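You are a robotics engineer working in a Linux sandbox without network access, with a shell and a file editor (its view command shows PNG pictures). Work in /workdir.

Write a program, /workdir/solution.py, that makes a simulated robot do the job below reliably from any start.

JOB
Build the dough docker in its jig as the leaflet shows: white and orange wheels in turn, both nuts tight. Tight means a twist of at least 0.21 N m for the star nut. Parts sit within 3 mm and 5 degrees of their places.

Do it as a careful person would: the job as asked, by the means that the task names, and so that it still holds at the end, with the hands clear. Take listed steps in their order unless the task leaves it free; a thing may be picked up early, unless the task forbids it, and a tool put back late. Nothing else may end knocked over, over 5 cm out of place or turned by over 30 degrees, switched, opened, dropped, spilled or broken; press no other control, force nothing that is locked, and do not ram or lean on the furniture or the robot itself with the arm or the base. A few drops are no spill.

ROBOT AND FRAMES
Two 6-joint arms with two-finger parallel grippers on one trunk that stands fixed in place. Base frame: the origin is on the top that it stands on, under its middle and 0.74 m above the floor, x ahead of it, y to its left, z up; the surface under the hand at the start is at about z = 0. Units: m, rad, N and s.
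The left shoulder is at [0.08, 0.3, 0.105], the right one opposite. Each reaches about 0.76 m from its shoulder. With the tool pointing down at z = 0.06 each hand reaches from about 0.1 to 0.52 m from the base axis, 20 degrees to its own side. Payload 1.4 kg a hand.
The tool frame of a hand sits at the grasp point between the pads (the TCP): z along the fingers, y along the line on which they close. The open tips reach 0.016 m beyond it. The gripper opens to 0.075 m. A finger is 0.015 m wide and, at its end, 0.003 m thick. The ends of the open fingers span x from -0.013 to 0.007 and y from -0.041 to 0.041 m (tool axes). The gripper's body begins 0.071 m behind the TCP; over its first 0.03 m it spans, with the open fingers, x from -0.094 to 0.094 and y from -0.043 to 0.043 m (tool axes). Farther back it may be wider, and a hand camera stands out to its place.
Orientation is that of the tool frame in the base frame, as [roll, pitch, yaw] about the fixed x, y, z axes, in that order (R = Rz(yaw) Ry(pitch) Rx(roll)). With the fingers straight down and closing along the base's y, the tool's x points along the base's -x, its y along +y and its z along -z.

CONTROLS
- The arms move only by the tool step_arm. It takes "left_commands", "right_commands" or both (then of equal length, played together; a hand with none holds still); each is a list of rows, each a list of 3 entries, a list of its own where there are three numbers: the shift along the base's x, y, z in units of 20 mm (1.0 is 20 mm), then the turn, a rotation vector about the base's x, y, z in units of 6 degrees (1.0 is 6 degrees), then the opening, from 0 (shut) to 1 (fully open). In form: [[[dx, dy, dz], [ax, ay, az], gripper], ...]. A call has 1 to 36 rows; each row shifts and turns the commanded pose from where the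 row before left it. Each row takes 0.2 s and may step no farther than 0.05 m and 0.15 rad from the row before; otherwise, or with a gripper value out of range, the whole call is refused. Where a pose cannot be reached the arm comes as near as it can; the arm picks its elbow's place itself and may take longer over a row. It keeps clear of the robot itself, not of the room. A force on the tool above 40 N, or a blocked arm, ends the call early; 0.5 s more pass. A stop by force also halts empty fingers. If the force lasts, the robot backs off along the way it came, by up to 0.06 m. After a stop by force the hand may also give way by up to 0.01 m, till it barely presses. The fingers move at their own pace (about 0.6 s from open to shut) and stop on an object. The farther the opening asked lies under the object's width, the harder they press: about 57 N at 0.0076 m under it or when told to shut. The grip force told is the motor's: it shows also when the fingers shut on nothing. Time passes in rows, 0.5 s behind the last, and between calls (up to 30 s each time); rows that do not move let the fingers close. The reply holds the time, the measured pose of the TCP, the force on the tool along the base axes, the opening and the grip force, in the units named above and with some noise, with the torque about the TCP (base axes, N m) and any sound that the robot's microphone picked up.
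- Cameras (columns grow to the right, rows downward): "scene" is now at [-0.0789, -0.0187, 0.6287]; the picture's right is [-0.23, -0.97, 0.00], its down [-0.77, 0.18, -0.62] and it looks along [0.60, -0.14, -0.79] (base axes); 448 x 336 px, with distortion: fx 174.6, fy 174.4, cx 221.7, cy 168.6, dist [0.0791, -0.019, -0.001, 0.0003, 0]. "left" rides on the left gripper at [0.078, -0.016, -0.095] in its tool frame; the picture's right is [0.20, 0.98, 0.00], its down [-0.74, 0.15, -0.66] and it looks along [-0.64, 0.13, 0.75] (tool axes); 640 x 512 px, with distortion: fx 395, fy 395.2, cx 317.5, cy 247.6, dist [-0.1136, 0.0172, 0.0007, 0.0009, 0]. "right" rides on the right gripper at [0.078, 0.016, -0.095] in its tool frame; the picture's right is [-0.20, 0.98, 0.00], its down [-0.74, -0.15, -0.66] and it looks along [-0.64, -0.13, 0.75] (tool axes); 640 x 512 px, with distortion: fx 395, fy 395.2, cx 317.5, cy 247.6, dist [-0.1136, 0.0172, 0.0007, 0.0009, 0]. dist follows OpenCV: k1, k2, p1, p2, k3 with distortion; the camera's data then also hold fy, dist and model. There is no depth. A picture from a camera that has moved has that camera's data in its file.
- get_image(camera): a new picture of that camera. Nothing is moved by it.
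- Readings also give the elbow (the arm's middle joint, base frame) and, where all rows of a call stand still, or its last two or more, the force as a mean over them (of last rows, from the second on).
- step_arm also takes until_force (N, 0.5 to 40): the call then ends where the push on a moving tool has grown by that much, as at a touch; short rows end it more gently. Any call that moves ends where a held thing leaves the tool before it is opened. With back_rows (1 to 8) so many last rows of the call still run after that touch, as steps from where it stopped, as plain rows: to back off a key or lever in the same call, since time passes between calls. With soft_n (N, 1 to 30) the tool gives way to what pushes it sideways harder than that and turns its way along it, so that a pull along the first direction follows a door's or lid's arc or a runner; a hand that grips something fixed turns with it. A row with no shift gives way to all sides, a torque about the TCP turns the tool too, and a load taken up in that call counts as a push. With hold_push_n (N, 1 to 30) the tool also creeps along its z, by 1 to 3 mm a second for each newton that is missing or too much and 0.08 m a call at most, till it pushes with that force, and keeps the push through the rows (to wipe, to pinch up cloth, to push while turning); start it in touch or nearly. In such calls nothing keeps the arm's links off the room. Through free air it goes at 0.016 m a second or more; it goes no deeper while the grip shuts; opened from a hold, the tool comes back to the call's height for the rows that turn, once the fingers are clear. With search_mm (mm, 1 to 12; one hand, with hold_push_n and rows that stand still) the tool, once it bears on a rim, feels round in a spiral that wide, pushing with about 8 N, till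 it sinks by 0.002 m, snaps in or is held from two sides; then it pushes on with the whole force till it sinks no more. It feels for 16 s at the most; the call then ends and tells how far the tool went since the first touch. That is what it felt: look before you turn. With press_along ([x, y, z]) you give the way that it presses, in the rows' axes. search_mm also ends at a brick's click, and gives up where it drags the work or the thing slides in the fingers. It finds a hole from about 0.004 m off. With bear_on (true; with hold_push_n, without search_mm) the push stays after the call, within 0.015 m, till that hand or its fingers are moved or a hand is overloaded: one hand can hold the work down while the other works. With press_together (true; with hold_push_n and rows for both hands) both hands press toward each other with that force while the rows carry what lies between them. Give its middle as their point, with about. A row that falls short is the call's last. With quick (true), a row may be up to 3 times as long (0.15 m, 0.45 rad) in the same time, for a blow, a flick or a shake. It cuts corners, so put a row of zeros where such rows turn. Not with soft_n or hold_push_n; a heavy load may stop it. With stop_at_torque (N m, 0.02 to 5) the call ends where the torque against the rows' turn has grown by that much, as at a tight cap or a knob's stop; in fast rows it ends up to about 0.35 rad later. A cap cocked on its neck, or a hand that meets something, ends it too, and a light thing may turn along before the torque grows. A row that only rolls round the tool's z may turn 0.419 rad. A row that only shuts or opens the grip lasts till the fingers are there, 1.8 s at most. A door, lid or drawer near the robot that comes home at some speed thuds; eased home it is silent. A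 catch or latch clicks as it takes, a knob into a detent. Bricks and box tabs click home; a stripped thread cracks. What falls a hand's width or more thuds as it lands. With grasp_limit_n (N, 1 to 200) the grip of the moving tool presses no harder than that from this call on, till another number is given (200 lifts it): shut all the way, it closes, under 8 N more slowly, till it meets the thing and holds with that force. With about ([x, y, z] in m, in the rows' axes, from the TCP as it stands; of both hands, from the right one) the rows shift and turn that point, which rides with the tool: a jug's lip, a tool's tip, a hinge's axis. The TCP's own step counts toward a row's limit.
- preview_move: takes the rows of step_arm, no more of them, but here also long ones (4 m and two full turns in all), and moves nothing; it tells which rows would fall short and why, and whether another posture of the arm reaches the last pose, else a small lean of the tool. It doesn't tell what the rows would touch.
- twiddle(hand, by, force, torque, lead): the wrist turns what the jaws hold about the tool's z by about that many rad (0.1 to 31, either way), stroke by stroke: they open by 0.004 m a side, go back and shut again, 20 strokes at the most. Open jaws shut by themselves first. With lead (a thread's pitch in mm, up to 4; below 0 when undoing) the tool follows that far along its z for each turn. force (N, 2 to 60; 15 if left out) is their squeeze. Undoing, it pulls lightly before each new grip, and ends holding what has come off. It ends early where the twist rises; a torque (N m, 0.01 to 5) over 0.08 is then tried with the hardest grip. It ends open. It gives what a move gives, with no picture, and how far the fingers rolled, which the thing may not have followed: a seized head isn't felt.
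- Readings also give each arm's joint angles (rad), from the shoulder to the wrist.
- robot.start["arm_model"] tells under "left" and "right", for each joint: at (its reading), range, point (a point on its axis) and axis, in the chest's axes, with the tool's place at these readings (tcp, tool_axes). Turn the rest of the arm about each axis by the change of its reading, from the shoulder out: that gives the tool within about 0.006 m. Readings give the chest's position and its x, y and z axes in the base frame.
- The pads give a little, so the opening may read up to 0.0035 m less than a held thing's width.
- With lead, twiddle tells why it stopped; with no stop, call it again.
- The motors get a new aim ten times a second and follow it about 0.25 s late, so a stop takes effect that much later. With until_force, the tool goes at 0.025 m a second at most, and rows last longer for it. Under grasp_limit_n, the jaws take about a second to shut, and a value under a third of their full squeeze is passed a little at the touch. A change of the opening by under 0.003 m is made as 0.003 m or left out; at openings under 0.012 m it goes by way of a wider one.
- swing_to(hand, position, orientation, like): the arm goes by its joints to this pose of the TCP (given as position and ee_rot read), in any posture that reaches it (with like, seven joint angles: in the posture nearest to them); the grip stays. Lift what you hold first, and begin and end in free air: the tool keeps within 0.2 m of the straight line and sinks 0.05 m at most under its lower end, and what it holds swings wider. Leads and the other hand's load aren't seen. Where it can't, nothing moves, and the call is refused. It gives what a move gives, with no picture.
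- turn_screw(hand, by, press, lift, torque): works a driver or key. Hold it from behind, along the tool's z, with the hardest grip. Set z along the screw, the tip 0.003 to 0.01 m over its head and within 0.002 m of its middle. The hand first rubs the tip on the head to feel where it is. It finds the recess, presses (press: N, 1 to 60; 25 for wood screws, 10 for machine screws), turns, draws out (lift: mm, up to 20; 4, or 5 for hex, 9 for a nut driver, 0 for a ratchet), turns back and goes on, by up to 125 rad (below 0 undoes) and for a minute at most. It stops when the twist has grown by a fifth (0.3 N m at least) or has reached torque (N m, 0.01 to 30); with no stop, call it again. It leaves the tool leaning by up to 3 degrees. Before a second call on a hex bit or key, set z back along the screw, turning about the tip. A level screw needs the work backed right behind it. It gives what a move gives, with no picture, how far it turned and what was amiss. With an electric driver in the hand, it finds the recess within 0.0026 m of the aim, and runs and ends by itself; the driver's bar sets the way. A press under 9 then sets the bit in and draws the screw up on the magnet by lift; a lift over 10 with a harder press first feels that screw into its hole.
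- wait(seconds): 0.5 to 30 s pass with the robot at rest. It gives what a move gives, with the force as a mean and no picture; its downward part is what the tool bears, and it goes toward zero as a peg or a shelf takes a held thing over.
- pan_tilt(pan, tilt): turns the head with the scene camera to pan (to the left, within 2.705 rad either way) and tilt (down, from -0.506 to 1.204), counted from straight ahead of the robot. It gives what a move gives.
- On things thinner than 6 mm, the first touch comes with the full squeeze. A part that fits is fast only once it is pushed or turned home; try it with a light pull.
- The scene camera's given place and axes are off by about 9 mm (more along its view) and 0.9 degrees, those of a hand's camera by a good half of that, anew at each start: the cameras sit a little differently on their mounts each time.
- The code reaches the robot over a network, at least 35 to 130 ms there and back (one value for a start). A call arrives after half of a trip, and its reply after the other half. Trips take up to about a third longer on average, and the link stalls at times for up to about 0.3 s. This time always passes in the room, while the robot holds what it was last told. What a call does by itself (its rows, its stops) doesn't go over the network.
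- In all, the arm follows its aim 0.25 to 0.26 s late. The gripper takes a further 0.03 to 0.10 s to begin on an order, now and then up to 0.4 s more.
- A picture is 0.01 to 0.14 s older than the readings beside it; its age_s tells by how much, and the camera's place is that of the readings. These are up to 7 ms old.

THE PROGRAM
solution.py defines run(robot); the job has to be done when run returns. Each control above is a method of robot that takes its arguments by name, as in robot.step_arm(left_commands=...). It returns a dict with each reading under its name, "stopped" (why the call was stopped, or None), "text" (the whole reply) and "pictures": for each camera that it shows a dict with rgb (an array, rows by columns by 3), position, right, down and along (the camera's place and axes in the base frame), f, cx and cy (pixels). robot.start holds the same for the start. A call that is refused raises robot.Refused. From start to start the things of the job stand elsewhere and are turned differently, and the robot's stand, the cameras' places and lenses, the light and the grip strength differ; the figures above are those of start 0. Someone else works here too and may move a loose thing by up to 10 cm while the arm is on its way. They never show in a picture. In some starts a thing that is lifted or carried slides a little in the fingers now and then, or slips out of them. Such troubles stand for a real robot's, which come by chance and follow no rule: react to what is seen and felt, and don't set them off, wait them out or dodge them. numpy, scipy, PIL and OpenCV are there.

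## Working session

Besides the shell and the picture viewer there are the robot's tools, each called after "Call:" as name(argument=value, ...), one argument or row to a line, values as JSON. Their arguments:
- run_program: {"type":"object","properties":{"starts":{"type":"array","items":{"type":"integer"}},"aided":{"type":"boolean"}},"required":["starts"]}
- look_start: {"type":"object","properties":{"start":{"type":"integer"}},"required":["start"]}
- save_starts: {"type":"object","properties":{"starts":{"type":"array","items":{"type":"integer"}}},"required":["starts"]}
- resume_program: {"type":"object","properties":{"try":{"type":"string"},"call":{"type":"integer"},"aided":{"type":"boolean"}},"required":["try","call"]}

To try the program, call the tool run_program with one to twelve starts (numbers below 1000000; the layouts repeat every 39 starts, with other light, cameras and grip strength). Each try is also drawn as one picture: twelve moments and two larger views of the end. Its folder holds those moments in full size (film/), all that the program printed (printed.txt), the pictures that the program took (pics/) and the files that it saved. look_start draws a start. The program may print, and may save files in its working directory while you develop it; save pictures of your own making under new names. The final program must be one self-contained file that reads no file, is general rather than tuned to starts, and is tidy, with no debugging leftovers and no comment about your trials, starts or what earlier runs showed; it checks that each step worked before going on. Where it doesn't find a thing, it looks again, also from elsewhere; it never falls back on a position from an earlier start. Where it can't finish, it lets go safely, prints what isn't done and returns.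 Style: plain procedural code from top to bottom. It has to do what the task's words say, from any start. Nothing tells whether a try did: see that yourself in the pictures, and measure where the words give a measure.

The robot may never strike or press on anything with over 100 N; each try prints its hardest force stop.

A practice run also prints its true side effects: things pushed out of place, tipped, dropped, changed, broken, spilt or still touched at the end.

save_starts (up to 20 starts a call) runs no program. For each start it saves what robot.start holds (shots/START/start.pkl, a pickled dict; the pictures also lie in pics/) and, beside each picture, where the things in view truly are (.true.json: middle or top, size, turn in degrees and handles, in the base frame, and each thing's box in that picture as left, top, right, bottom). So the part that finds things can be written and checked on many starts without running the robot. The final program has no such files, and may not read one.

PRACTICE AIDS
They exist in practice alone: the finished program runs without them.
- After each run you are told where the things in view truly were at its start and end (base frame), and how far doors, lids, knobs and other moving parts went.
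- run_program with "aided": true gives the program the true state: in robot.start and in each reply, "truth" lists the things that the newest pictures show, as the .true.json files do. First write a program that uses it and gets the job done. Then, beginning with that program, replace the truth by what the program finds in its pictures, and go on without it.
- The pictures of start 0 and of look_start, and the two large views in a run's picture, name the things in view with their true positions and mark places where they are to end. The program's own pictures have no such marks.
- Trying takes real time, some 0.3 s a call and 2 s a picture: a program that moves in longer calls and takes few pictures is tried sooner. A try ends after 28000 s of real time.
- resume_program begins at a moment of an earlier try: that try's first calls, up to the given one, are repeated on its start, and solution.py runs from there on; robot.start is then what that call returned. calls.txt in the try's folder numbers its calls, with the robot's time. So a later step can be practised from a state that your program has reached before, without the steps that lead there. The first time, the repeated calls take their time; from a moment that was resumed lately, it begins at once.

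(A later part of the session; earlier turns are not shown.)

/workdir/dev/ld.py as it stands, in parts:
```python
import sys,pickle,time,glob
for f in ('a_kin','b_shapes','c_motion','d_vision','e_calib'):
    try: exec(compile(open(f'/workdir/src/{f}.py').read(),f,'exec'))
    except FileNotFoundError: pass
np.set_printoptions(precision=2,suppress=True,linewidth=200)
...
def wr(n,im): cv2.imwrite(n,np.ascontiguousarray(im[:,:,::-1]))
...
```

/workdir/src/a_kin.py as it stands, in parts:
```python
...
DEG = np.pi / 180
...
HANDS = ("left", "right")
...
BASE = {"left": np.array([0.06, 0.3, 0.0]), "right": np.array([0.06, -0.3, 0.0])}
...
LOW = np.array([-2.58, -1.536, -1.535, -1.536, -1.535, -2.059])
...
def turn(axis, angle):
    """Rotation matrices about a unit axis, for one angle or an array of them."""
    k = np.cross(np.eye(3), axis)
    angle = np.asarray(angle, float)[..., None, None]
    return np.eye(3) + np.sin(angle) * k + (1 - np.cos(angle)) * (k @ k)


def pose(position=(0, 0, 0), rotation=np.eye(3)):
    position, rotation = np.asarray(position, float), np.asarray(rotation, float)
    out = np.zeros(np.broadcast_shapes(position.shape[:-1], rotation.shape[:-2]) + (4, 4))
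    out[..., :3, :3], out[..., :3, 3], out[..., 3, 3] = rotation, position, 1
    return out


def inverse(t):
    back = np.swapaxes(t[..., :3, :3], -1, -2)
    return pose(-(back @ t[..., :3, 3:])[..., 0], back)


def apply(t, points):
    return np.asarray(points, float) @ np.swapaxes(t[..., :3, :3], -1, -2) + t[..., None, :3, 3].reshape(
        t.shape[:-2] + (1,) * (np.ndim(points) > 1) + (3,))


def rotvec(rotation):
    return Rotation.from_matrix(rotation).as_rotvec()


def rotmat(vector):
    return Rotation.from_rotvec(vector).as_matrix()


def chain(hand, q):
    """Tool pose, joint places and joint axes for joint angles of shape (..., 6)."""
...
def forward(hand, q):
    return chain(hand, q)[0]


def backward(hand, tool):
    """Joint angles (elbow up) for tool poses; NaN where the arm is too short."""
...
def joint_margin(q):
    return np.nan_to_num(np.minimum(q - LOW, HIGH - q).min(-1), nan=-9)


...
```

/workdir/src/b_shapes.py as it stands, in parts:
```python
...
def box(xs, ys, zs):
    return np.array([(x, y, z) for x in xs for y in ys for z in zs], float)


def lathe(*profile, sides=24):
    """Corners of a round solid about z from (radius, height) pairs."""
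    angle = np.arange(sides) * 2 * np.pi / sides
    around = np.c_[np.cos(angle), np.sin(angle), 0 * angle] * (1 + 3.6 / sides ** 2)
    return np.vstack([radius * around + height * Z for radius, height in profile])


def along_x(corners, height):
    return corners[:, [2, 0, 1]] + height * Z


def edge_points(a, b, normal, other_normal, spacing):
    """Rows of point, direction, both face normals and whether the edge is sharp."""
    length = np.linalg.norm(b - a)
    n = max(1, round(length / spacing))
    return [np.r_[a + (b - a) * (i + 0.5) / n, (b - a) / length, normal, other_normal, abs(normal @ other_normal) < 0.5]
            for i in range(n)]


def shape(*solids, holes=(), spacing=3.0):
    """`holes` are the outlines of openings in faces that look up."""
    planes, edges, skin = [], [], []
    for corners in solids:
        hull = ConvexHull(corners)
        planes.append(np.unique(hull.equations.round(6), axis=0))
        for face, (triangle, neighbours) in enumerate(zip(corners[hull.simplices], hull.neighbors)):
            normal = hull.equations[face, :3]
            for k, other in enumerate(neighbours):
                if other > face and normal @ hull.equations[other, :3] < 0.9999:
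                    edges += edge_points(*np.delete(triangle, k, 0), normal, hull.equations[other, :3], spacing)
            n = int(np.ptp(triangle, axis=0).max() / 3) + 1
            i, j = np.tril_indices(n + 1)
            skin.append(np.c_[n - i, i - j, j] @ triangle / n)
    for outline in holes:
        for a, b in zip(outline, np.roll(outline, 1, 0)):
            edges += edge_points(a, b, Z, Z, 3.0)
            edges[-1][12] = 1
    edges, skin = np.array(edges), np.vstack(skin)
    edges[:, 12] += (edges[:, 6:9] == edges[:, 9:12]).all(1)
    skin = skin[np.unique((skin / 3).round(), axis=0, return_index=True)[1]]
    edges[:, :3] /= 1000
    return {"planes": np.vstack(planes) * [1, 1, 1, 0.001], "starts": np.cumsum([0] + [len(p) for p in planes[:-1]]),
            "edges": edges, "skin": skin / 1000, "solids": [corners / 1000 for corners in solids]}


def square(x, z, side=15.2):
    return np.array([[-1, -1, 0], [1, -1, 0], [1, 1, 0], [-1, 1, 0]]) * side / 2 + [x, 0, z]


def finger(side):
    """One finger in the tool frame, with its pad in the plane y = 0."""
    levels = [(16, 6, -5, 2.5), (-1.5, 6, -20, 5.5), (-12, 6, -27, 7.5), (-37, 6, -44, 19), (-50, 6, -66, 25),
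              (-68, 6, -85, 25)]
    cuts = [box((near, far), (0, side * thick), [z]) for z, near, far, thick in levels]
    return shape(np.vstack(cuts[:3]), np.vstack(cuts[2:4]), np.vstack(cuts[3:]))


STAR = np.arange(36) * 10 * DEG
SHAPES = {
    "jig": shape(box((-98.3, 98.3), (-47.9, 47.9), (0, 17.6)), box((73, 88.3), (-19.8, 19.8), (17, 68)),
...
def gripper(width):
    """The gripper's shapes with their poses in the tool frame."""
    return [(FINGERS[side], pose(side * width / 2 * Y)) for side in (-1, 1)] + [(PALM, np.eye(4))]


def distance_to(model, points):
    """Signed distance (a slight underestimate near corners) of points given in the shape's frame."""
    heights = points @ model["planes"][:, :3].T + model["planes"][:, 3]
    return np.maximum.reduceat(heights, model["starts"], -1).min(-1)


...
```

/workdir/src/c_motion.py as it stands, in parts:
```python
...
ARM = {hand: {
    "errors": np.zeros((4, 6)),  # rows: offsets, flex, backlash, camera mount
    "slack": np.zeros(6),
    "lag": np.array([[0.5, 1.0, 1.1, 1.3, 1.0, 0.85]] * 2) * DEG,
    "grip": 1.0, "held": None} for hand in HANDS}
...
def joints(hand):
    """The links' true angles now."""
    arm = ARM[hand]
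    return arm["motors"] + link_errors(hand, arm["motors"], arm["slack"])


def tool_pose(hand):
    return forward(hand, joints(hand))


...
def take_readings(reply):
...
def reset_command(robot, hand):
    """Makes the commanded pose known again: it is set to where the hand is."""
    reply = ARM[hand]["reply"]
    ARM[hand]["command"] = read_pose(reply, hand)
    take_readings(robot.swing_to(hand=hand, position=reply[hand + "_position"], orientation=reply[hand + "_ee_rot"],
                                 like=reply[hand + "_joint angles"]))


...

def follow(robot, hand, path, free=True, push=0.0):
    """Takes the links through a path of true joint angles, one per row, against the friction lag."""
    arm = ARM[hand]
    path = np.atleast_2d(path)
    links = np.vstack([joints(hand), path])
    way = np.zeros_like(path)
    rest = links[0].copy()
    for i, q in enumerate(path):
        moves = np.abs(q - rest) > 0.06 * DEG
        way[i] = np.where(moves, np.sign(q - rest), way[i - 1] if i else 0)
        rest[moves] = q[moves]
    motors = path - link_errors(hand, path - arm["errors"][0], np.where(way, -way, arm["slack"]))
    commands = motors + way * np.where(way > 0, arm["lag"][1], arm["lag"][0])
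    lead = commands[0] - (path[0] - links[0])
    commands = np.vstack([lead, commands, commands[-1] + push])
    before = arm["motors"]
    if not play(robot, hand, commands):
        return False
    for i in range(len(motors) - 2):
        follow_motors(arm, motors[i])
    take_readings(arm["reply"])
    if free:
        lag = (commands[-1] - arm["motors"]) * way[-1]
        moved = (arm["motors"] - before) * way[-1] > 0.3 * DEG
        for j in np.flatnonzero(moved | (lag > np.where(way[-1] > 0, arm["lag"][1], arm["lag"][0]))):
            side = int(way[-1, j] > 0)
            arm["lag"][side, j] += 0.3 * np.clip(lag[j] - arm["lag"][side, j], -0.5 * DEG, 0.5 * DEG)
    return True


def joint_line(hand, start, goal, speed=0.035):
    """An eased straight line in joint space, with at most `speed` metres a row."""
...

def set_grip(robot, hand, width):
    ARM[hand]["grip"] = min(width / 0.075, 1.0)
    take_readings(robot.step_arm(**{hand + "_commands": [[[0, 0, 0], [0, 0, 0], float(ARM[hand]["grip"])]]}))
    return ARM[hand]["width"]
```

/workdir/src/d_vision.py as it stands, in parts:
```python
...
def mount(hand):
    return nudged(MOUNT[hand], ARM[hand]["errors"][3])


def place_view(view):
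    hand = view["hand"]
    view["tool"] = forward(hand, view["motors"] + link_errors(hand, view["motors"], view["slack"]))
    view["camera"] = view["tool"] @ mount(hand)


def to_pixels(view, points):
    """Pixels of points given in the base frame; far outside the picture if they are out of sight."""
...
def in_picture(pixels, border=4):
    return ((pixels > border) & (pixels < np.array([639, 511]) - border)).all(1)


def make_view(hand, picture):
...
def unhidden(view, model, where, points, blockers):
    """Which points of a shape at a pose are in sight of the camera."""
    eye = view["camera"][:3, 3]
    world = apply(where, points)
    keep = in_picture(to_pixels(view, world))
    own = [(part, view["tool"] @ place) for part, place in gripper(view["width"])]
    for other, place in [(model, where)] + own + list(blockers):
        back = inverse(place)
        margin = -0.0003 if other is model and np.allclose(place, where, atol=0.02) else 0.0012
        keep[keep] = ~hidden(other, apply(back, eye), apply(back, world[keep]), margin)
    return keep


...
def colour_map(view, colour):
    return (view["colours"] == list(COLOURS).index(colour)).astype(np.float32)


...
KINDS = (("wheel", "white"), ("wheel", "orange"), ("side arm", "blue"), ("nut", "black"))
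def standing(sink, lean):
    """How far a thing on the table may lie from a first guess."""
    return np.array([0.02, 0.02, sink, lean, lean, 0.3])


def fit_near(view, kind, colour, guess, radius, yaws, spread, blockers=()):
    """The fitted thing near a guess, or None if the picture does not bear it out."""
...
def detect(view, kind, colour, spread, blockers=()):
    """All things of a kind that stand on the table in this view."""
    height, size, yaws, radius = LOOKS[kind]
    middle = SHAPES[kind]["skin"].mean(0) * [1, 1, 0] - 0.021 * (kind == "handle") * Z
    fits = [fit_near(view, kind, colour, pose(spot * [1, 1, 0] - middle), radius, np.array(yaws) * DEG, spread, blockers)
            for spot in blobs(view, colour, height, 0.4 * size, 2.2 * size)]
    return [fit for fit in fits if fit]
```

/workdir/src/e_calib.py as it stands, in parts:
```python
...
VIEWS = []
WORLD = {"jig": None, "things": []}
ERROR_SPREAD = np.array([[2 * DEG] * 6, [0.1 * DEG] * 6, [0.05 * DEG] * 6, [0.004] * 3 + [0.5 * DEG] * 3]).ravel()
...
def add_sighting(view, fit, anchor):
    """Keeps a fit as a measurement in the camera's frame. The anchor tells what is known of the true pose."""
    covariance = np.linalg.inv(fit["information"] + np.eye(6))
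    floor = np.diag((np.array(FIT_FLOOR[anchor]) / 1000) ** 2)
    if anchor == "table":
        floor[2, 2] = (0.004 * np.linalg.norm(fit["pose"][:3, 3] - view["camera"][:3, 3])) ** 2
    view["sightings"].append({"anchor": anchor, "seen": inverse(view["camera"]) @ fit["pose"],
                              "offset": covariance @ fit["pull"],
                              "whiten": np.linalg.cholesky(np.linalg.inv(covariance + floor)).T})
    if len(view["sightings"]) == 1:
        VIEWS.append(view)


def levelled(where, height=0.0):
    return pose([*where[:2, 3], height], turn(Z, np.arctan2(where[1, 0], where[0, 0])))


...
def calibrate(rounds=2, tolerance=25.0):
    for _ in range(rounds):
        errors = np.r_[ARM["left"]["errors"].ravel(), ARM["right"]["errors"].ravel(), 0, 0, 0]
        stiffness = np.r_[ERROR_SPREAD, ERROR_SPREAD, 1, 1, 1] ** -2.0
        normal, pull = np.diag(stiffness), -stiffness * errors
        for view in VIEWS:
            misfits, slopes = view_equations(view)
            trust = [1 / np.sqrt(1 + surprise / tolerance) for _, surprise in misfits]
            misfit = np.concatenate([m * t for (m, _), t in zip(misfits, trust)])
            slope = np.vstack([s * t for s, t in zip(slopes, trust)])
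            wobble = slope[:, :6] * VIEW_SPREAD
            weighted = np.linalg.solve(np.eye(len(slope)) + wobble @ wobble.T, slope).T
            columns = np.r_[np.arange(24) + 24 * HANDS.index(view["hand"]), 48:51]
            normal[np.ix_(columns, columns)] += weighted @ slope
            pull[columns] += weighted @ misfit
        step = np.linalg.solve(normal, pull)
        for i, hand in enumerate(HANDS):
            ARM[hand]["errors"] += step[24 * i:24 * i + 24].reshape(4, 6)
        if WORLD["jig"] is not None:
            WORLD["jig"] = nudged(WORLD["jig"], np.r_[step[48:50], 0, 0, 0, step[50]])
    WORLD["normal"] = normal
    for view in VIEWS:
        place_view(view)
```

```bash
cd /workdir && cat > dev/t16.py <<'E'
exec(open('dev/dims.py').read())
V,E,J=pickle.load(open('dev/old7b.pkl','rb'))
for h in HANDS: ARM[h]['errors'][:]=E[h]
L=pickle.load(open('runs/old7/log.pkl','rb')); print(L[31].keys())
E
python3 dev/t16.py; ls runs/old7 runs/007_start3 runs/008_start3| head -30; cat dev/gen1.py; grep -n "swing\|step" runs/007_start3/calls.txt | tail -12 | cut -c1-250; python3 -c "
import json,glob
for s in (0,5,33):
  for f in glob.glob(f'/workdir/shots/{s}/pics/*scene.true.json'):
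    print([t for t in json.load(open(f))['things'] if 'leaf' in t['name']])"
```

```text
dict_keys(['hand', 'tag', 'pic', 'truth', 'motors', 'slack', 'width'])
runs/007_start3:
calls.txt
film
film.png
log.pkl
pics
printed.txt
solution.py

runs/008_start3:
calls.txt
film
film.png
log.pkl
pics
printed.txt
solution.py

runs/old7:
log.pkl
import sys; sys.path.insert(0,'dev')
from kin import *; from lib1 import *
d=pickle.load(open('shots/3/start.pkl','rb')); m=d['arm_model']['left']
rng=np.random.default_rng(0)
c=np.array([0.078,-0.016,-0.095]); A=np.array([[0.2,0.98,0],[-0.74,0.15,-0.66],[-0.64,0.13,0.75]])
J=np.array([[0.29,0.075,0.016],[0.285,0.0,0.016],[0.465,0.055,0.016],[0.46,-0.02,0.016]])
out=[]
while len(out)<24:
    p=np.array([rng.uniform(0.15,0.47),rng.uniform(-0.1,0.25),rng.uniform(0.115,0.26)])
    t,ro,si=rng.uniform(0,35),rng.uniform(-100,100),rng.uniform(-35,35)
    R=tool('left',p,t,0,ro,si); q,e,mg=ik(m,p,R)
    if e>1e-3 or mg.min()<0.12 or q[2]>2.4: continue
    X=((J-p)@R-c)@A.T; uv=X[:,:2]/X[:,2:]*395+[317,247]
    if (X[:,2]>0).all() and (uv[:,0]>30).all() and (uv[:,0]<610).all() and (uv[:,1]>25).all() and (uv[:,1]<215).sum()>=3 and (uv[:,1]<280).all(): out.append((np.round(p,3).tolist(),round(t),round(ro),round(si)))
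out.sort(key=lambda o:o[2]); print(out)
56:56 67.2 s step_arm
58:58 69.3 s step_arm
60:60 72.3 s step_arm
61:61 74.5 s step_arm
63:63 77.5 s step_arm
65:65 79.3 s step_arm
67:67 82.5 s step_arm
68:68 85.9 s step_arm
69:69 88.2 s step_arm
71:71 92.1 s step_arm
73:73 94.3 s step_arm
76:76 101.0 s step_arm
[{'name': 'dough docker leaflet', 'centre': [0.588, 0.04, 0.133], 'size': [0.42, 0.193, 0.265], 'yaw': -91.0, 'tilt': 0, 'foot_top_z': [0.0, 0.265], 'box': [113, 80, 228, 165]}]
[{'name': 'dough docker leaflet', 'centre': [0.632, 0.335, 0.133], 'size': [0.42, 0.193, 0.265], 'yaw': -88.0, 'tilt': 0, 'foot_top_z': [0.0, 0.265], 'box': [214, 40, 336, 174]}]
[{'name': 'grain mill leaflet', 'centre': [0.634, -0.25, 0.133], 'size': [0.42, 0.193, 0.265], 'yaw': -90.0, 'tilt': 0, 'foot_top_z': [0.0, 0.265], 'box': [199, 2, 285, 116]}]
```

```bash
cd /workdir && cat > dev/t16.py <<'E'
exec(open('dev/dims.py').read())
V,E,J=pickle.load(open('dev/old7b.pkl','rb'))
for h in HANDS: ARM[h]['errors'][:]=E[h]
v=V[35]; lt=V[34]['tool']; lc=V[34]['camera']
im=(255*(v['log']['pic']['rgb']/255.)**0.55).astype(np.uint8); s=3
im=cv2.resize(im,None,fx=s,fy=s,interpolation=cv2.INTER_CUBIC)
def draw(m,p,c):
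    for u in to_pixels(v,apply(p,m['edges'][:,:3])): cv2.circle(im,tuple(((u+.5)*s-.5).round().astype(int)),1,c,-1)
for m,p in gripper(V[34]['width']): draw(m,lt@p,(255,0,0))
draw(shape(box((-13,13),(-13,13),(-30,-4))),lc,(0,255,0))
draw(shape(lathe((30,-190),(30,-100),sides=12)+[-44,0,0]),lt,(0,255,255))
a=im[::-1,::-1][400:1536,400:1400]
# view 31: locate the other hand from its own outline is not needed; show raw
b=cv2.resize((255*(V[31]['log']['pic']['rgb']/255.)**0.55).astype(np.uint8),None,fx=s,fy=s,interpolation=cv2.INTER_CUBIC)[::-1,::-1][400:1536,250:1250]
wr('dev/m.png',np.hstack([a,b]))
E
python3 dev/t16.py
```

```text
(no output)
```

View /workdir/dev/m.png

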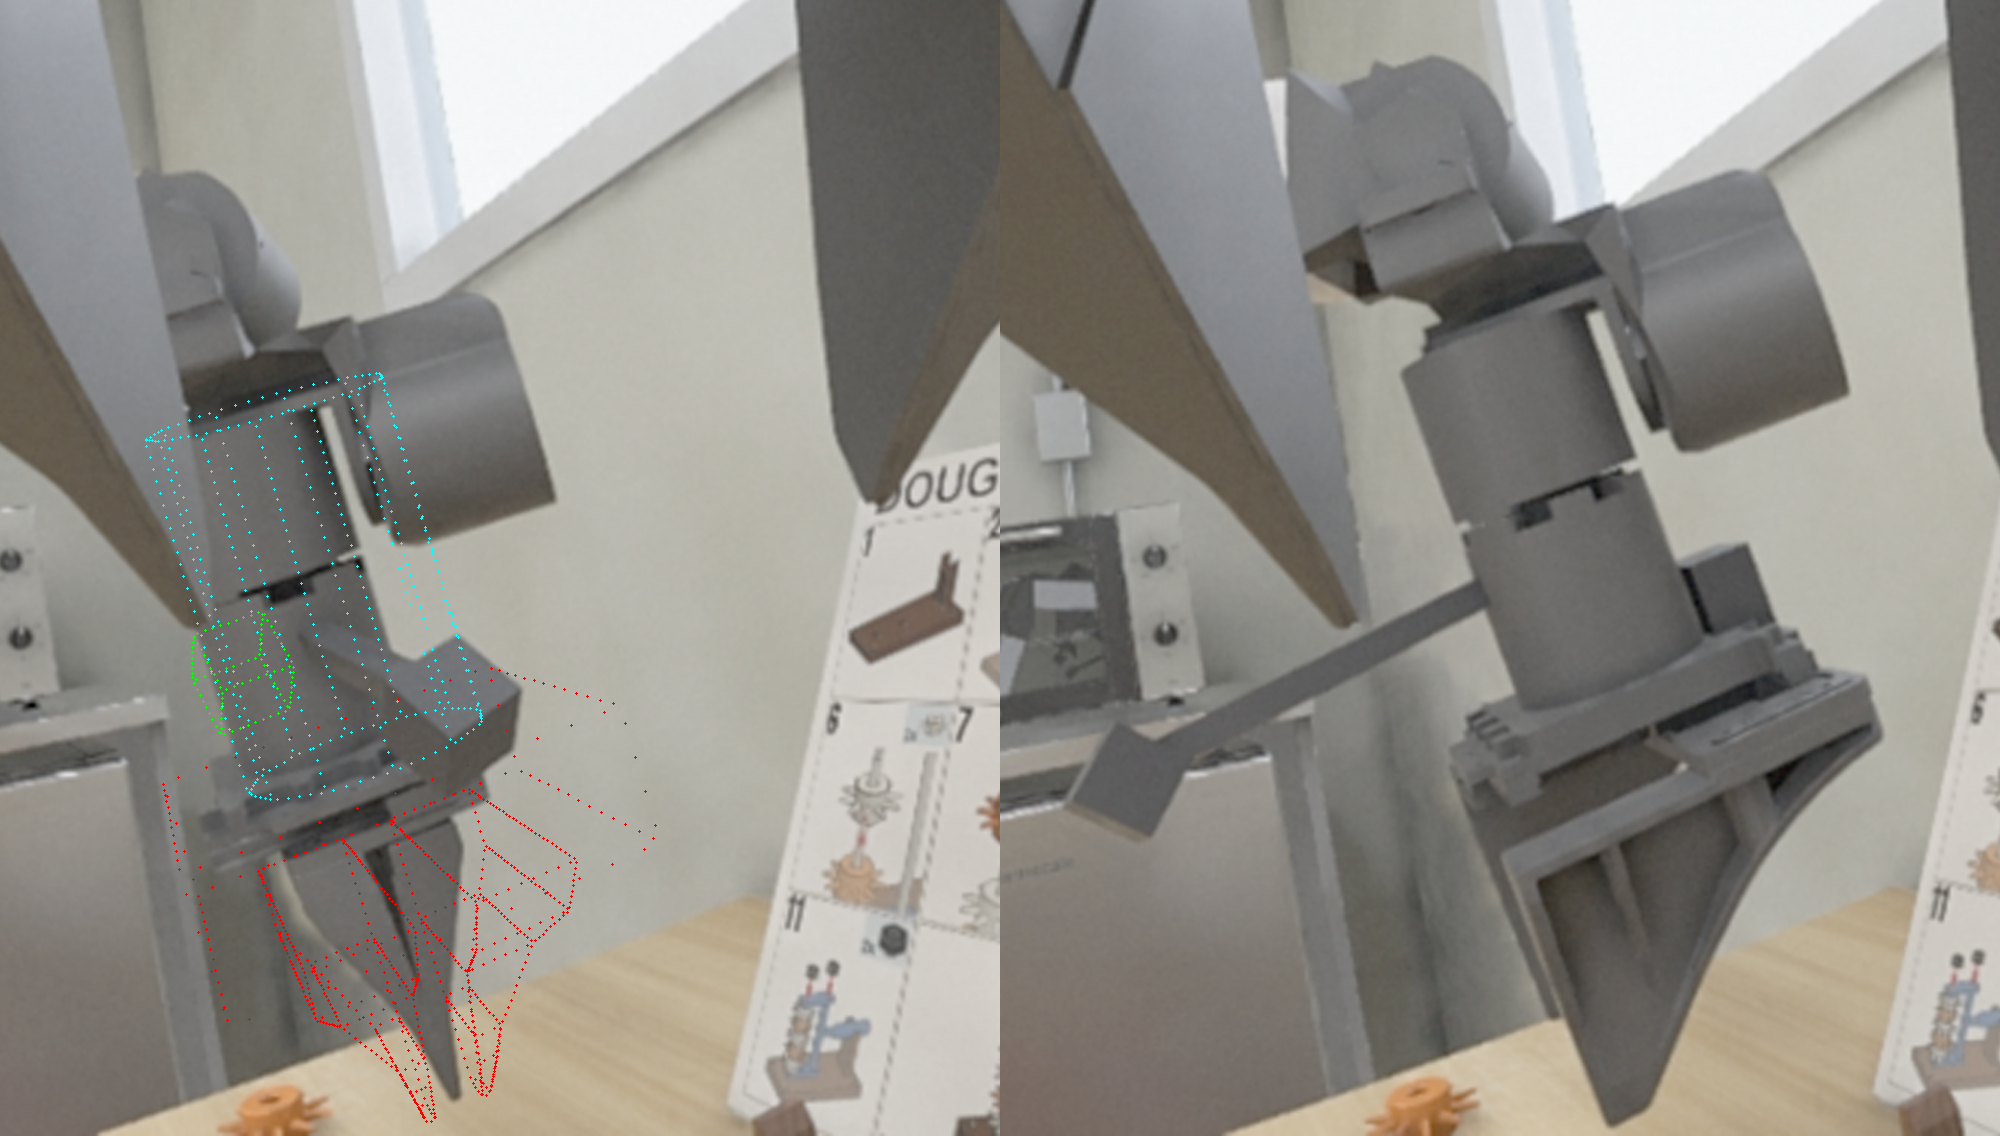

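```bash
cd /workdir
python3 - <<'E'
import re
s=open('src/b_shapes.py').read()
i=s.index('def shape('); j=s.index('def distance_to')
new='''def shape(*solids, holes=(), spacing=3.0):
    """`holes` are the outlines of openings in faces that look up."""
    planes, edges, skin = [], [], []
    for corners in solids:
        hull = ConvexHull(corners)
        planes.append(np.unique(hull.equations.round(6), axis=0))
        for face, (triangle, neighbours) in enumerate(zip(corners[hull.simplices], hull.neighbors)):
            normal = hull.equations[face, :3]
            for k, other in enumerate(neighbours):
                if other > face and normal @ hull.equations[other, :3] < 0.9999:
                    edges += edge_points(*np.delete(triangle, k, 0), normal, hull.equations[other, :3], spacing)
            n = int(np.ptp(triangle, axis=0).max() / 3) + 1
            i, j = np.tril_indices(n + 1)
            skin.append(np.c_[n - i, i - j, j] @ triangle / n)
    for outline in holes:
        for a, b in zip(outline, np.roll(outline, 1, 0)):
            edges += edge_points(a, b, Z, Z, 3.0)
    edges, corners = np.array(edges), np.vstack(solids) / 1000
    edges[:, 12] += (edges[:, 6:9] == edges[:, 9:12]).all(1)
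    edges[:, :3] /= 1000
    return {"planes": np.vstack(planes) * [1, 1, 1, 0.001], "starts": np.cumsum([0] + [len(p) for p in planes[:-1]]),
            "edges": edges, "skin": thinned(np.vstack([corners, np.vstack(skin) / 1000]), 0.003),
            "solids": [solid / 1000 for solid in solids],
            "middle": (corners.min(0) + corners.max(0)) / 2, "half": np.ptp(corners, axis=0) / 2}


def thinned(points, spacing):
    return points[np.sort(np.unique((points / spacing).round(), axis=0, return_index=True)[1])]


def square(x, z, side):
    return np.array([[-1, -1, 0], [1, -1, 0], [1, 1, 0], [-1, 1, 0]]) * side / 2 + [x, 0, z]


def star(radius, z):
    angle = np.arange(36) * 10 * DEG
    return np.c_[np.cos(angle), np.sin(angle), 0 * angle] * (radius - 0.85 * np.cos(6 * angle))[:, None] + z * Z


def finger(side):
    """One finger in the tool frame, as it stands when the gripper is shut."""
    # height, near and far edge in x, pad and back in y
    levels = [(16, 5.5, -6.3, 0.2, 3.0), (-6, 3.9, -25.7, 0.7, 8.0), (-39.5, 4.1, -52, 3.4, 21.5), (-60, 4, -85, 5, 25)]
    cuts = [np.array([(near, pad, z), (near, back, z), (far, pad, z), (far, pad + 2, z)]) * [1, side, 1]
            for z, near, far, pad, back in levels]
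    return shape(*[np.vstack(cuts[i:i + 2]) for i in range(3)], spacing=2.5)


POCKETS = (-0.0585, -0.0035)
SHAPES = {
    "jig": shape(box((-98.5, 98.5), (-48, 48), (0, 17.4)), box((73.2, 88.8), (-19.7, 19.7), (17, 70)),
                 box((73.2, 88.8), (-19.7, -12.5), (69, 89.6)), box((73.2, 88.8), (12.5, 19.7), (69, 89.6)),
                 holes=[square(1000 * x, 17.4, 15.1) for x in POCKETS]
                 + [lathe((3.9, 18.8), sides=10) + [x, y, 0] for x in (-85.7, 85.7) for y in (-36.2, 36.2)], spacing=5),
    "rack": shape(box((-85, 85), (-34, 34), (0, 24)), holes=[square(x, 24, 17.4) for x in (-60, -15)], spacing=5),
    "bolt": shape(box((-7, 7), (-7, 7), (0, 6)), lathe((4, 5), (4, 147.5), (2.5, 150), sides=16)),
    "side arm": shape(box((-40.8, 40.8), (-11.8, 11.8), (0, 8)),
                      holes=[lathe((4.6, 8), sides=12) + [x, 0, 0] for x in (-27.5, 27.5)]),
    "wheel": shape(lathe((15, 0), (15, 22)),
                   *[along_x(lathe((2.75, 14), (1.22, 28.5), sides=8), 11) @ turn(Z, i * 36 * DEG).T for i in range(10)]),
    "handle": shape(lathe((8.8, 0), (8.8, 112)), along_x(lathe((6.4, 8), (6.4, 31), sides=16), 56),
                    along_x(lathe((6.4, 29.5), (10.8, 42), (10.8, 115), (7.3, 120.5), sides=16), 56)),
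    "nut": shape(np.vstack([star(15.07, 6.5), star(15.07, 14.8), star(13.9, 16)]), lathe((8, 0), (8, 7.5), sides=12),
                 holes=[lathe((3.9, 16), sides=10)]),
}
FINGERS = {side: finger(side) for side in (-1, 1)}
PALM = shape(box((-94, 10), (-50, 50), (-100, -59)), spacing=8)


def gripper(width):
    """The gripper's shapes with their poses in the tool frame."""
    return [(FINGERS[side], pose(side * width / 2 * Y)) for side in (-1, 1)] + [(PALM, np.eye(4))]


'''
open('src/b_shapes.py','w').write(s[:i]+new+s[j:])

s=open('src/c_motion.py').read()
s=s.replace('def follow(robot, hand, path, free=True, push=0.0):','def follow(robot, hand, path, learn=False, push=0.0):').replace('    if free:\n','    if learn:\n')
s=s.replace('''def set_grip(''','''def straight_line(hand, goal, speed, start=None):
    """Joint angles along a straight line of the tool, with at most `speed` metres a row."""
    start = tool_pose(hand) if start is None else start
    shift, spin = goal[:3, 3] - start[:3, 3], rotvec(goal[:3, :3] @ start[:3, :3].T)
    n = int(max(np.linalg.norm(shift), 0.15 * np.linalg.norm(spin)) / speed) + 1
    share = np.linspace(0, 1, n + 1)[1:, None]
    return backward(hand, pose(start[:3, 3] + share * shift, rotmat(share * spin) @ start[:3, :3]))


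def slide(robot, hand, goal, speed=0.008):
    path = straight_line(hand, goal, speed)
    return np.isfinite(path).all() and follow(robot, hand, path)


def settle(robot, hand, goal, point=(0, 0, 0.012), tolerance=(0.6, 0.6, 0.8), tries=8):
    """Brings a point of the hand to where it is at the goal pose, to within so many millimetres.

    A sticking joint cannot make a tiny step, so each try moves only the joints that help most,
    and a wrist joint takes a run-up.
    """
    weights = np.r_[1000 / np.array(tolerance), [1 / (0.8 * DEG)] * 3]
    for attempt in range(tries + 1):
        q = joints(hand)
        tool, places, axes = chain(hand, q)
        here = apply(tool, point)
        miss = weights * np.r_[apply(goal, point) - here, rotvec(goal[:3, :3] @ tool[:3, :3].T)]
        if miss @ miss < 1.5 or attempt == tries:
            return miss @ miss < 6
        slopes = weights[:, None] * np.c_[np.cross(axes, here - places), axes].T
        best = (np.inf, None)
        for choice in range(1, 64):
            used = choice >> np.arange(6) & 1
            step = np.linalg.lstsq(slopes * used, miss, rcond=None)[0] * used
            step[:3] = np.sign(step[:3]) * np.maximum(np.abs(step[:3]), 0.22 * DEG)
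            cost = ((miss - slopes @ step) ** 2).sum() + ((slopes * used * 0.1 * DEG) ** 2).sum()
            best = min(best, (cost, step), key=lambda option: option[0])
        step = best[1]
        run_up = np.sign(step) * (np.abs(step) < 0.35 * DEG) * (np.arange(6) > 2) * 0.6 * DEG
        path = [q + step - run_up] * 3 * int(run_up.any()) + [q + step - run_up / 2, q + step]
        if not follow(robot, hand, path, learn=True):
            return False


def set_grip(''')
open('src/c_motion.py','w').write(s)

s=open('src/d_vision.py').read()
s=s.replace('''    own = [(part, view["tool"] @ place) for part, place in gripper(view["width"])]
    for other, place in [(model, where)] + own + list(blockers):
        back = inverse(place)
        margin = -0.0003 if other is model and np.allclose(place, where, atol=0.02) else 0.0012
        keep[keep]''','''    for other, place, margin in [(model, where, -0.0003)] + [(*blocker, 0.0012) for blocker in blockers]:
        back = inverse(place)
        keep[keep]''')
open('src/d_vision.py','w').write(s)
E
cat > src/f_plan.py <<'E'


# ---------------------------------------------------------------- keeping clear of things

LOW_THINGS = 0.055  # whatever else lies about on the table is lower than this
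WRIST_SKIN = thinned(shape(box((-94, 10), (-50, 50), (-100, -59)), lathe((30, -190), (30, -100), sides=12) - 44 * X)["skin"],
                     0.011)
CAMERA_SKIN = thinned(shape(box((72, 104), (0, 32), (-122, -88)),
                            np.vstack([box([-15], (-4, 4), (-132, -124)), box([80], (12, 20), (-112, -104))]))["skin"], 0.011)
FINGER_SKIN = np.vstack([thinned(FINGERS[1]["skin"], 0.009), FINGERS[1]["skin"][FINGERS[1]["skin"][:, 2] > 0]])


def aimed(point, azimuth, tilt, pad=(0, 0, 0)):
    """Tool poses that bring a point of the pads to a point, pointing down and by `tilt` toward the azimuth."""
    return pose(point, turn(Z, azimuth) @ turn(Y, np.pi - tilt)) @ pose(-np.asarray(pad, float))


def raised(t, height):
    return pose(np.multiply.outer(height, Z)) @ t


def heading(t):
    return np.arctan2(t[..., 1, 0], t[..., 0, 0])


def placed_things(but=()):
    """Shapes and poses of the jig and of all known things that no hand holds."""
    skipped = list(but) + [arm["held"] for arm in ARM.values()]
    things = [(SHAPES[thing["kind"]], thing["pose"]) for thing in WORLD["things"]
              if not any(thing is other for other in skipped)]
    return things + [(SHAPES["jig"], WORLD["jig"])] * (WORLD["jig"] is not None and "jig" not in skipped)


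def room_at(points, obstacles, far=0.04):
    """Distance of points to the nearest obstacle, up to `far`."""
    flat = points.reshape(-1, 3)
    room = np.full(len(flat), far)
    low, high = flat.min(0), flat.max(0)
    for model, where in obstacles:
        middle = apply(where, model["middle"])
        if np.linalg.norm(middle - np.clip(middle, low, high)) < np.linalg.norm(model["half"]) + far:
            local = apply(inverse(where), flat)
            outside = np.linalg.norm(np.maximum(np.abs(local - model["middle"]) - model["half"], 0), axis=1)
            near = np.flatnonzero(outside < room)
            room[near] = np.minimum(room[near], np.maximum(distance_to(model, local[near]), outside[near] - 1e-9))
    return room.reshape(points.shape[:-1])


def rod_distance(points, a, b):
    a, along = a[..., None, :], (b - a)[..., None, :]
    share = np.clip(((points - a) * along).sum(-1) / (along * along).sum(-1), 0, 1)
    return np.linalg.norm(points - a - share[..., None] * along, axis=-1)


def wall_distance(points):
    """How far points are in front of the leaflets, which lean back."""
    rows = np.clip(((points[..., 1] + 1) * 100).astype(int), 0, 199)
    return WORLD["wall"][rows] + 0.25 * points[..., 2] - points[..., 0]


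def clearance(hand, q, width, but=(), load=None, floor=0.0):
    """The room to spare for the hand, and for a load given by points in the tool frame, at each row of joint angles."""
    tools, places, _ = chain(hand, q)
    fingers = np.vstack([(FINGER_SKIN + width / 2 * Y) * [1, side, 1] for side in (-1, 1)])
    bulk = np.vstack([WRIST_SKIN, CAMERA_SKIN * [1, -1 if hand == "left" else 1, 1]])
    own = np.vstack([bulk, fingers] + ([] if load is None else [load]))
    margins = np.clip(0.1 * (0.005 - own[:, 2]), 0, 0.005)
    points = apply(tools, own)
    room = room_at(points, placed_things(but)) - margins
    room = np.minimum(room, wall_distance(points) - 0.01)
    room = np.minimum(room, points[..., 2] - np.where(np.arange(len(own)) < len(bulk), LOW_THINGS, floor))
    other = HANDS[1 - HANDS.index(hand)]
    other_tool, other_places, _ = chain(other, joints(other))
    rods = [(BASE[hand], BASE[hand] + 0.1 * Z, 0.07), (places[:, 1], places[:, 2], 0.05), (0 * Z, [-0.06, 0, 0.65], 0.06),
            (other_places[0], other_places[2], 0.08), (other_places[2], other_places[3], 0.08),
            (other_places[3], other_tool[:3, 3], 0.13)]
    body = np.min([rod_distance(points[:, ::3], a, b).min(1) - radius for a, b, radius in rods], axis=0)
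    return np.minimum(room.min(1), body)


def load_of(hand):
    """Points on the thing that a hand holds, in the tool frame."""
    thing = ARM[hand]["held"]
    return None if thing is None else apply(thing["in hand"], thinned(SHAPES[thing["kind"]]["skin"], 0.006))


def route(hand, start, goal, margin=0.015):
    """Stops in joint space that lead from one posture to another, over the things; None if there are none."""
    def room(q):
        return clearance(hand, q, ARM[hand]["width"], load=load_of(hand), floor=LOW_THINGS - margin)

    def is_free(a, b):
        key = tuple(np.r_[a, b])
        if key not in known:
            q = np.linspace(a, b, int(np.abs(b - a).max() / 0.04) + 2)
            gaps = [np.linalg.norm(forward(hand, q)[:, :3, 3] - forward(hand, end)[:3, 3], axis=1) for end in (start, goal)]
            needed = np.minimum(np.min([end_room - 0.002 + 0.15 * gap for end_room, gap in zip(ends, gaps)], axis=0), margin)
            known[key] = (room(q) > needed).all()
        return known[key]

    known, ends, lifts = {}, room(np.array([start, goal])), (0, 0.12, 0.25, 0.45, 0.7, 1.0)
    for first, last in sorted(((a, b) for a in lifts for b in lifts), key=sum):
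        stops = np.maximum([start, start - first * np.eye(6)[1], goal - last * np.eye(6)[1], goal], LOW + 0.03)
        if all(is_free(stops[i], stops[i + 1]) for i in (0, 2, 1)):
            return stops
    return None


def travel(robot, hand, goal):
    """Takes the arm through free air to these joint angles."""
    stops = route(hand, joints(hand), goal)
    if stops is None:
        return False
    legs = [joint_line(hand, a, b) for a, b in zip(stops, stops[1:]) if np.abs(b - a).max() > 1e-6]
    return not legs or follow(robot, hand, np.vstack(legs + [goal]))
E
cat > src/g_survey.py <<'E'


# ---------------------------------------------------------------- finding the jig and the parts

MIRROR = {"left": np.ones(6), "right": np.array([-1, 1, 1, 1, -1, -1])}
PARKED = np.array([0.6, -0.5, 0.1, 1.3, 0, 0])
SWEEP = ([(q1, -0.2, 0, 1.42, 0.45, 1.57) for q1 in (0.9, 0.45, 0, -0.45, -0.9, -1.35)] + [(-1.35, -0.2, 0, 1.42, 0.85, 1.57)]
         + [(q1, 0.25, -0.55, 1.42, -0.45, -1.57) for q1 in (-0.6, -0.15, 0.3, 0.75, 1.2)])
RACK_SEATS = {"bolt": [pose([x, 0, 0.008]) for x in (-0.06, -0.015)], "handle": [pose([0.04, 0, 0.024])]}


def look(robot, hand):
    view = make_view(hand, robot.get_image(camera=hand)["pictures"][hand])
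    ARM[hand]["motors"] = view["motors"]
    return view


def in_the_way(view, but=()):
    """All that may hide something in a view."""
    held = ARM[view["hand"]]["held"]
    riding = gripper(view["width"])
    if held is not None and not any(held is thing for thing in but):
        riding.append((SHAPES[held["kind"]], held["in hand"]))
    return [(model, view["tool"] @ place) for model, place in riding] + placed_things(but)


def table_around(view, fit):
    """The share of bare table in a ring round a thing."""
    model = SHAPES[fit["kind"]]
    ring = lathe((1, 0), sides=40) * (1.15 * model["half"] + 0.006) + model["middle"] * [1, 1, 0]
    ring = ring[unhidden(view, model, fit["pose"], ring, in_the_way(view))]
    u, v = to_pixels(view, apply(fit["pose"], ring)).round().astype(int).T
    return (colour_map(view, "table") + colour_map(view, "wood"))[v, u].sum() / (len(ring) + 1)


def things_in(view, spread, kinds=KINDS):
    """Fits of the things that stand on the table in a view, apart from those known already."""
    return [fit for kind, colour in kinds for fit in detect(view, kind, colour, spread, in_the_way(view))
            if table_around(view, fit) > 0.5]


def agreed(fits, within=0.015):
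    """The best fit of each thing that was seen, the best attested first."""
    groups = []
    for fit in sorted(fits, key=lambda fit: -fit["score"] * fit["count"] ** 0.25):
        near = [group for group in groups if group[0]["colour"] == fit["colour"]
                and np.linalg.norm(group[0]["pose"][:2, 3] - fit["pose"][:2, 3]) < within]
        near[0].append(fit) if near else groups.append([fit])
    return [group[0] for group in sorted(groups, key=lambda group: -sum(fit["score"] - 0.45 for fit in group))]


def sweep(robot, hand):
    """Pictures of the table on one side, from high above."""
    views = []
    for q in SWEEP:
        follow(robot, hand, joint_line(hand, joints(hand), MIRROR[hand] * q))
        views.append(look(robot, hand))
    return views


def calibrate_on_table(views):
    """A first calibration: the parts lie level on the table, and the jig is the same in all views."""
    for stage, spread in enumerate((standing(0.02, 0.05), standing(0.006, 0.02))):
        for view in views:
            view["sightings"].clear()
            for fit in things_in(view, spread):
                add_sighting(view, fit, "table")
        if stage:
            jigs = [(view, fit) for view in views
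                    for fit in detect(view, "jig", "brown", spread, in_the_way(view, ["jig"]))]
            if jigs and WORLD["jig"] is None:
                WORLD["jig"] = levelled(agreed([fit for _, fit in jigs], 0.04)[0]["pose"])
            for view, fit in jigs:
                if np.linalg.norm(fit["pose"][:2, 3] - WORLD["jig"][:2, 3]) < 0.04:
                    add_sighting(view, fit, "jig")
        calibrate(2, 1e4)
        calibrate(4)


def find_leaflets(views):
    """For each centimetre of y: the x at which the table ends at a leaflet."""
    x, y = np.meshgrid(np.arange(0.44, 0.7, 0.005), np.arange(200) / 100 - 0.995)
    cells = np.c_[x.ravel(), y.ravel(), 0 * x.ravel()]
    white, table = np.zeros((2, len(cells)))
    for view in views:
        pixels = to_pixels(view, cells)
        seen = in_picture(pixels)
        u, v = pixels[seen].round().astype(int).T
        white[seen] += colour_map(view, "white")[v, u]
        table[seen] += colour_map(view, "table")[v, u]
    sheet = cv2.morphologyEx((white > table).reshape(x.shape).astype(np.uint8), cv2.MORPH_CLOSE, np.ones((3, 5)))
    sheet = cv2.dilate(cv2.morphologyEx(sheet, cv2.MORPH_OPEN, np.ones((7, 3))), np.ones((5, 1)))
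    WORLD["wall"] = np.where(sheet, x, 0.7).min(1)


def list_things(views):
    """Fills the list of things from pictures of the table."""
    WORLD["things"].clear()
    spread = standing(0.003, 0.01)
    for rack in agreed([fit for view in views for fit in things_in(view, spread, [("rack", "wood")])], 0.04)[:1]:
        where = levelled(rack["pose"])
        WORLD["things"].append({"kind": "rack", "colour": "wood", "pose": where})
        for kind, colour in (("bolt", None), ("handle", "blue")):
            WORLD["things"] += [{"kind": kind, "colour": colour, "pose": where @ seat} for seat in RACK_SEATS[kind]]
    found = agreed([fit for view in views for fit in things_in(view, spread)])
    for (kind, colour), count in zip(KINDS, (3, 2, 2, 2)):
        WORLD["things"] += [{"kind": kind, "colour": colour, "pose": levelled(fit["pose"])}
                            for fit in found if fit["colour"] == colour][:count]


def postures_seeing(hand, view, points, nearest, farthest, margin, count=20000):
    """Postures with room to spare from which the hand's camera sees all these points beside the fingers."""
    random, middle = np.random.default_rng(0), points.mean(0)
    azimuth, tilt, roll = random.uniform([-np.pi, 0, -0.6], [np.pi, 1.1, 0.6], (count, 3)).T
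    cameras = pose(middle, turn(Z, azimuth) @ turn(X, np.pi + tilt) @ turn(Z, roll))
    rays = np.c_[random.uniform([-0.45, -0.45], [0.45, -0.05], (count, 2)), np.ones(count)]
    rays *= (random.uniform(nearest, farthest, count) / np.linalg.norm(rays, axis=1))[:, None]
    cameras = cameras @ pose(-rays)
    q = backward(hand, cameras @ inverse(mount(hand)))
    local = apply(inverse(cameras), points)
    slopes = local[..., :2] / local[..., 2:]
    q = q[(joint_margin(q) > 0.1) & ((slopes > [-0.8, -0.6]) & (slopes < [0.8, 0.15])).all((1, 2))][:250]
    return q[clearance(hand, q, 0.075, load=load_of(hand), floor=LOW_THINGS) > margin] if len(q) else q


def sight_jig(view, radius=0.006):
    fit = fit_near(view, "jig", "brown", WORLD["jig"], radius, [0], standing(0.3 * radius, radius), in_the_way(view, ["jig"]))
    if fit:
        add_sighting(view, fit, "jig")
        calibrate(2)
    return fit


def calibrate_on_jig(robot, hand, view):
    """Looks at the jig from postures as unlike as can be, from afar at first."""
    corners = apply(WORLD["jig"], box((-0.085, 0.085), (-0.036, 0.036), [0.018]))
    taken = [joints(hand)]
    for count, nearest, farthest, margin, radius in ((3, 0.25, 0.36, 0.035, 0.025), (7, 0.16, 0.3, 0.02, 0.012)):
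        options = postures_seeing(hand, view, corners, nearest, farthest, margin)
        for _ in range(count * (len(options) > 0)):
            taken.append(options[np.linalg.norm((options[:, None] - taken) * [1, 1, 1, 1, 1, 0.5], axis=2).min(1).argmax()])
            if travel(robot, hand, taken[-1]):
                sight_jig(look(robot, hand), radius)


def park(robot, hand):
    return travel(robot, hand, MIRROR[hand] * PARKED)


def survey(robot):
    take_readings(robot.start)
    for hand in HANDS:
        reset_command(robot, hand)
        follow(robot, hand, joint_line(hand, joints(hand), joints(hand) - [0, 0.5, 0, 0, 0, 0]))
        set_grip(robot, hand, 0)
        follow(robot, hand, joint_line(hand, joints(hand), MIRROR[hand] * PARKED))
    views = []
    for hand in HANDS:
        if WORLD["jig"] is not None and np.linalg.norm(WORLD["jig"][:3, 3] - BASE[hand]) > 0.6:
            continue
        own = sweep(robot, hand)
        views += own
        WORLD["things"].clear()
        calibrate_on_table(own)
        find_leaflets(views)
        list_things(views)
        if WORLD["jig"] is not None:
            set_grip(robot, hand, 0.075)
            calibrate_on_jig(robot, hand, own[0])
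        park(robot, hand)
    for view in views:
        place_view(view)
    find_leaflets(views)
    list_things(views)
E
python3 - <<'E'
s=open('/workdir/src/e_calib.py').read()
s=s.replace('WORLD = {"jig": None, "things": []}','WORLD = {"jig": None, "things": [], "wall": np.full(200, 0.44)}')
s=s.replace('''    if len(view["sightings"]) == 1:
        VIEWS.append(view)''','''    if not any(view is other for other in VIEWS):
        VIEWS.append(view)''')
s=s.replace('''        for view in VIEWS:
            misfits, slopes''','''        for view in filter(lambda view: view["sightings"], VIEWS):
            misfits, slopes''')
open('/workdir/src/e_calib.py','w').write(s)
s=open('/workdir/dev/ld.py').read()
s=s.replace("for f in ('a_kin','b_shapes','c_motion','d_vision','e_calib'):\n    try: exec(compile(open(f'/workdir/src/{f}.py').read(),f,'exec'))\n    except FileNotFoundError: pass","for f in sorted(glob.glob('/workdir/src/*.py')): exec(compile(open(f).read(),f,'exec'))")
open('/workdir/dev/ld.py','w').write(s)
E
cat > dev/t17.py <<'E'
exec(open('dev/ld.py').read())
for r in sys.argv[1:]:
    VIEWS.clear(); WORLD['jig']=None; WORLD['things'].clear()
    V=[v for v in views('009_start'+r) if v['log']['tag'] in 'AB']
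    for h in HANDS: ARM[h]['motors']=MIRROR[h]*PARKED
    T={tuple(t['centre']):t for v in V for t in v['log']['truth']}; C=np.array(list(T)); vs=[]
    for h in HANDS:
        t=time.time()
        if WORLD['jig'] is not None and np.linalg.norm(WORLD["jig"][:3, 3] - BASE[h]) > 0.6: continue
        own=[v for v in V if v['hand']==h]; vs+=own; WORLD['things'].clear(); calibrate_on_table(own); t1=time.time(); find_leaflets(vs); list_things(vs); t2=time.time()
        corners = apply(WORLD["jig"], box((-0.085, 0.085), (-0.036, 0.036), [0.018]))
        print(r,h,WORLD['jig'][:2,3],len(WORLD['things']),[len(postures_seeing(h,own[0],corners,*a)) for a in((.25,.36,.035),(.16,.3,.02))],'t %.1f %.1f %.1f'%(t1-t,t2-t1,time.time()-t2))
    for k in WORLD['things']:
        c=apply(k['pose'],SHAPES[k['kind']]['middle']); i=np.linalg.norm(C[:,:2]-c[:2],axis=1).argmin(); print('   ',k['kind'],k['colour'],T[tuple(C[i])]['name'],(c-C[i])*1000)
    print((WORLD['wall'][50:190:3]*100).round().astype(int)); print([(t['centre'],t['yaw']) for t in T.values() if 'leaf' in t['name']])
E
python3 dev/t17.py 33 0 34 5
```

```text
33 left [0.37 0.43] 13 [0, 29] t 4.7 2.7 0.4
    rack wood bolt rack [  1.17   3.98 -23.  ]
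    bolt None long bolt [ 0.77  2.73 -0.  ]
    bolt None long bolt [ 1.57  3.42 -0.  ]
    handle blue docker handle [0.45 5.03 2.  ]
    wheel white pin wheel [-1.2   1.17  0.  ]
    wheel white pin wheel [-3.13  4.87  0.  ]
    wheel white pin wheel [-1.71  0.6   0.  ]
    wheel orange pin wheel [-3.49  5.93  0.  ]
    wheel orange pin wheel [-4.12  3.32  0.  ]
    side arm blue side arm [-0.01  1.31  0.  ]
    side arm blue side arm [-0.07  4.39  0.  ]
    nut black star nut [1.49 0.53 0.  ]
    nut black star nut [-0.04  1.81  0.  ]
[56 56 56 55 55 55 55 55 55 55 55 55 55 55 55 55 61 70 70 70 70 70 70 54 54 54 54 54 54 54 54 53 53 53 53 53 53 53 53 56 62 70 70 70 70 44 44]
[([0.625, 0.419, 0.133], -88.0), ([0.634, -0.25, 0.133], -90.0)]
0 left [ 0.38 -0.07] 13 [0, 57] t 4.3 2.3 0.3
0 right [ 0.37 -0.08] 13 [0, 45] t 4.0 4.4 0.4
    rack wood long bolt [  5.25  -3.88 -71.  ]
    bolt None long bolt [-10.    -5.35  -0.  ]
    bolt None long bolt [-9.57 -6.25 -0.  ]
    handle blue docker handle [-10.13  -9.76   2.  ]
    wheel white pin wheel [ 4.72 -4.5   0.  ]
    wheel white pin wheel [ 7.5  -2.22  0.  ]
    wheel white pin wheel [ 2.73 -0.65  0.  ]
    wheel orange pin wheel [12.26 -1.17  0.  ]
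    wheel orange pin wheel [ 4.22 -2.2   0.  ]
    side arm blue side arm [-5.32 -3.39  0.  ]
    side arm blue side arm [-5.89 -5.52  0.  ]
    nut black star nut [-8.64 -1.47  0.  ]
    nut black star nut [ -7.98 -10.71   0.  ]
[70 70 70 70 70 70 70 70 70 63 49 49 49 49 50 50 50 50 50 50 50 50 51 51 51 51 53 61 46 46 46 46 46 44 44 44 44 44 44 44 44 44 44 44 44 44 44]
[([0.588, 0.04, 0.133], -91.0)]
34 left [0.37 0.03] 12 [0, 45] t 3.8 1.9 0.4
34 right [0.37 0.03] 13 [0, 27] t 3.7 3.9 0.4
    rack wood bolt rack [ -2.7   -2.18 -23.  ]
    bolt None long bolt [-2.66 -3.32 -0.  ]
    bolt None long bolt [-2.69 -2.71 -0.  ]
    handle blue docker handle [-3.94  1.24  2.  ]
    wheel white pin wheel [-4.78  1.05  0.  ]
    wheel white pin wheel [-2.74 -0.45  0.  ]
    wheel white pin wheel [-4.89 -0.98  0.  ]
    wheel orange pin wheel [-5.19  0.08  0.  ]
    wheel orange pin wheel [-2.86  3.17  0.  ]
    side arm blue side arm [-2.98 -1.04  0.  ]
    side arm blue side arm [-4.27 -3.36  0.  ]
    nut black star nut [-7.21  6.1   0.  ]
    nut black star nut [-4.74 -1.29  0.  ]
[54 54 54 70 70 70 70 70 70 70 60 52 52 52 52 53 53 53 53 53 53 53 54 54 54 54 56 65 70 70 70 56 44 44 44 44 44 44 44 44 44 44 44 44 44 44 44]
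[([0.623, 0.038, 0.133], -93.0)]
5 left [0.37 0.32] 13 [0, 19] t 4.1 2.3 0.4
    rack wood bolt rack [ -7.15  -6.9  -23.  ]
    bolt None long bolt [-7.08 -6.04 -0.  ]
    bolt None long bolt [-7.13 -6.18 -0.  ]
    handle blue docker handle [-8.43 -7.46  2.  ]
    wheel white pin wheel [-4.36 -5.44  0.  ]
    wheel white pin wheel [-0.91 -3.77  0.  ]
    wheel white pin wheel [-0.46 -6.05  0.  ]
    wheel orange pin wheel [-0.93 -4.68  0.  ]
    wheel orange pin wheel [ 3.32 -2.02  0.  ]
    side arm blue side arm [-0.45 -5.74  0.  ]
    side arm blue side arm [-6.86 -4.96  0.  ]
    nut black star nut [-1.47 -3.54  0.  ]
    nut black star nut [-9.63 -0.82  0.  ]
[53 53 53 53 53 54 54 54 54 54 54 54 70 70 70 70 70 70 70 70 61 54 54 54 54 54 54 54 54 54 54 54 54 54 54 54 68 70 70 70 70 44 44 44 44 44 44]
[([0.632, 0.335, 0.133], -88.0), ([0.634, -0.35, 0.133], -90.0)]
```

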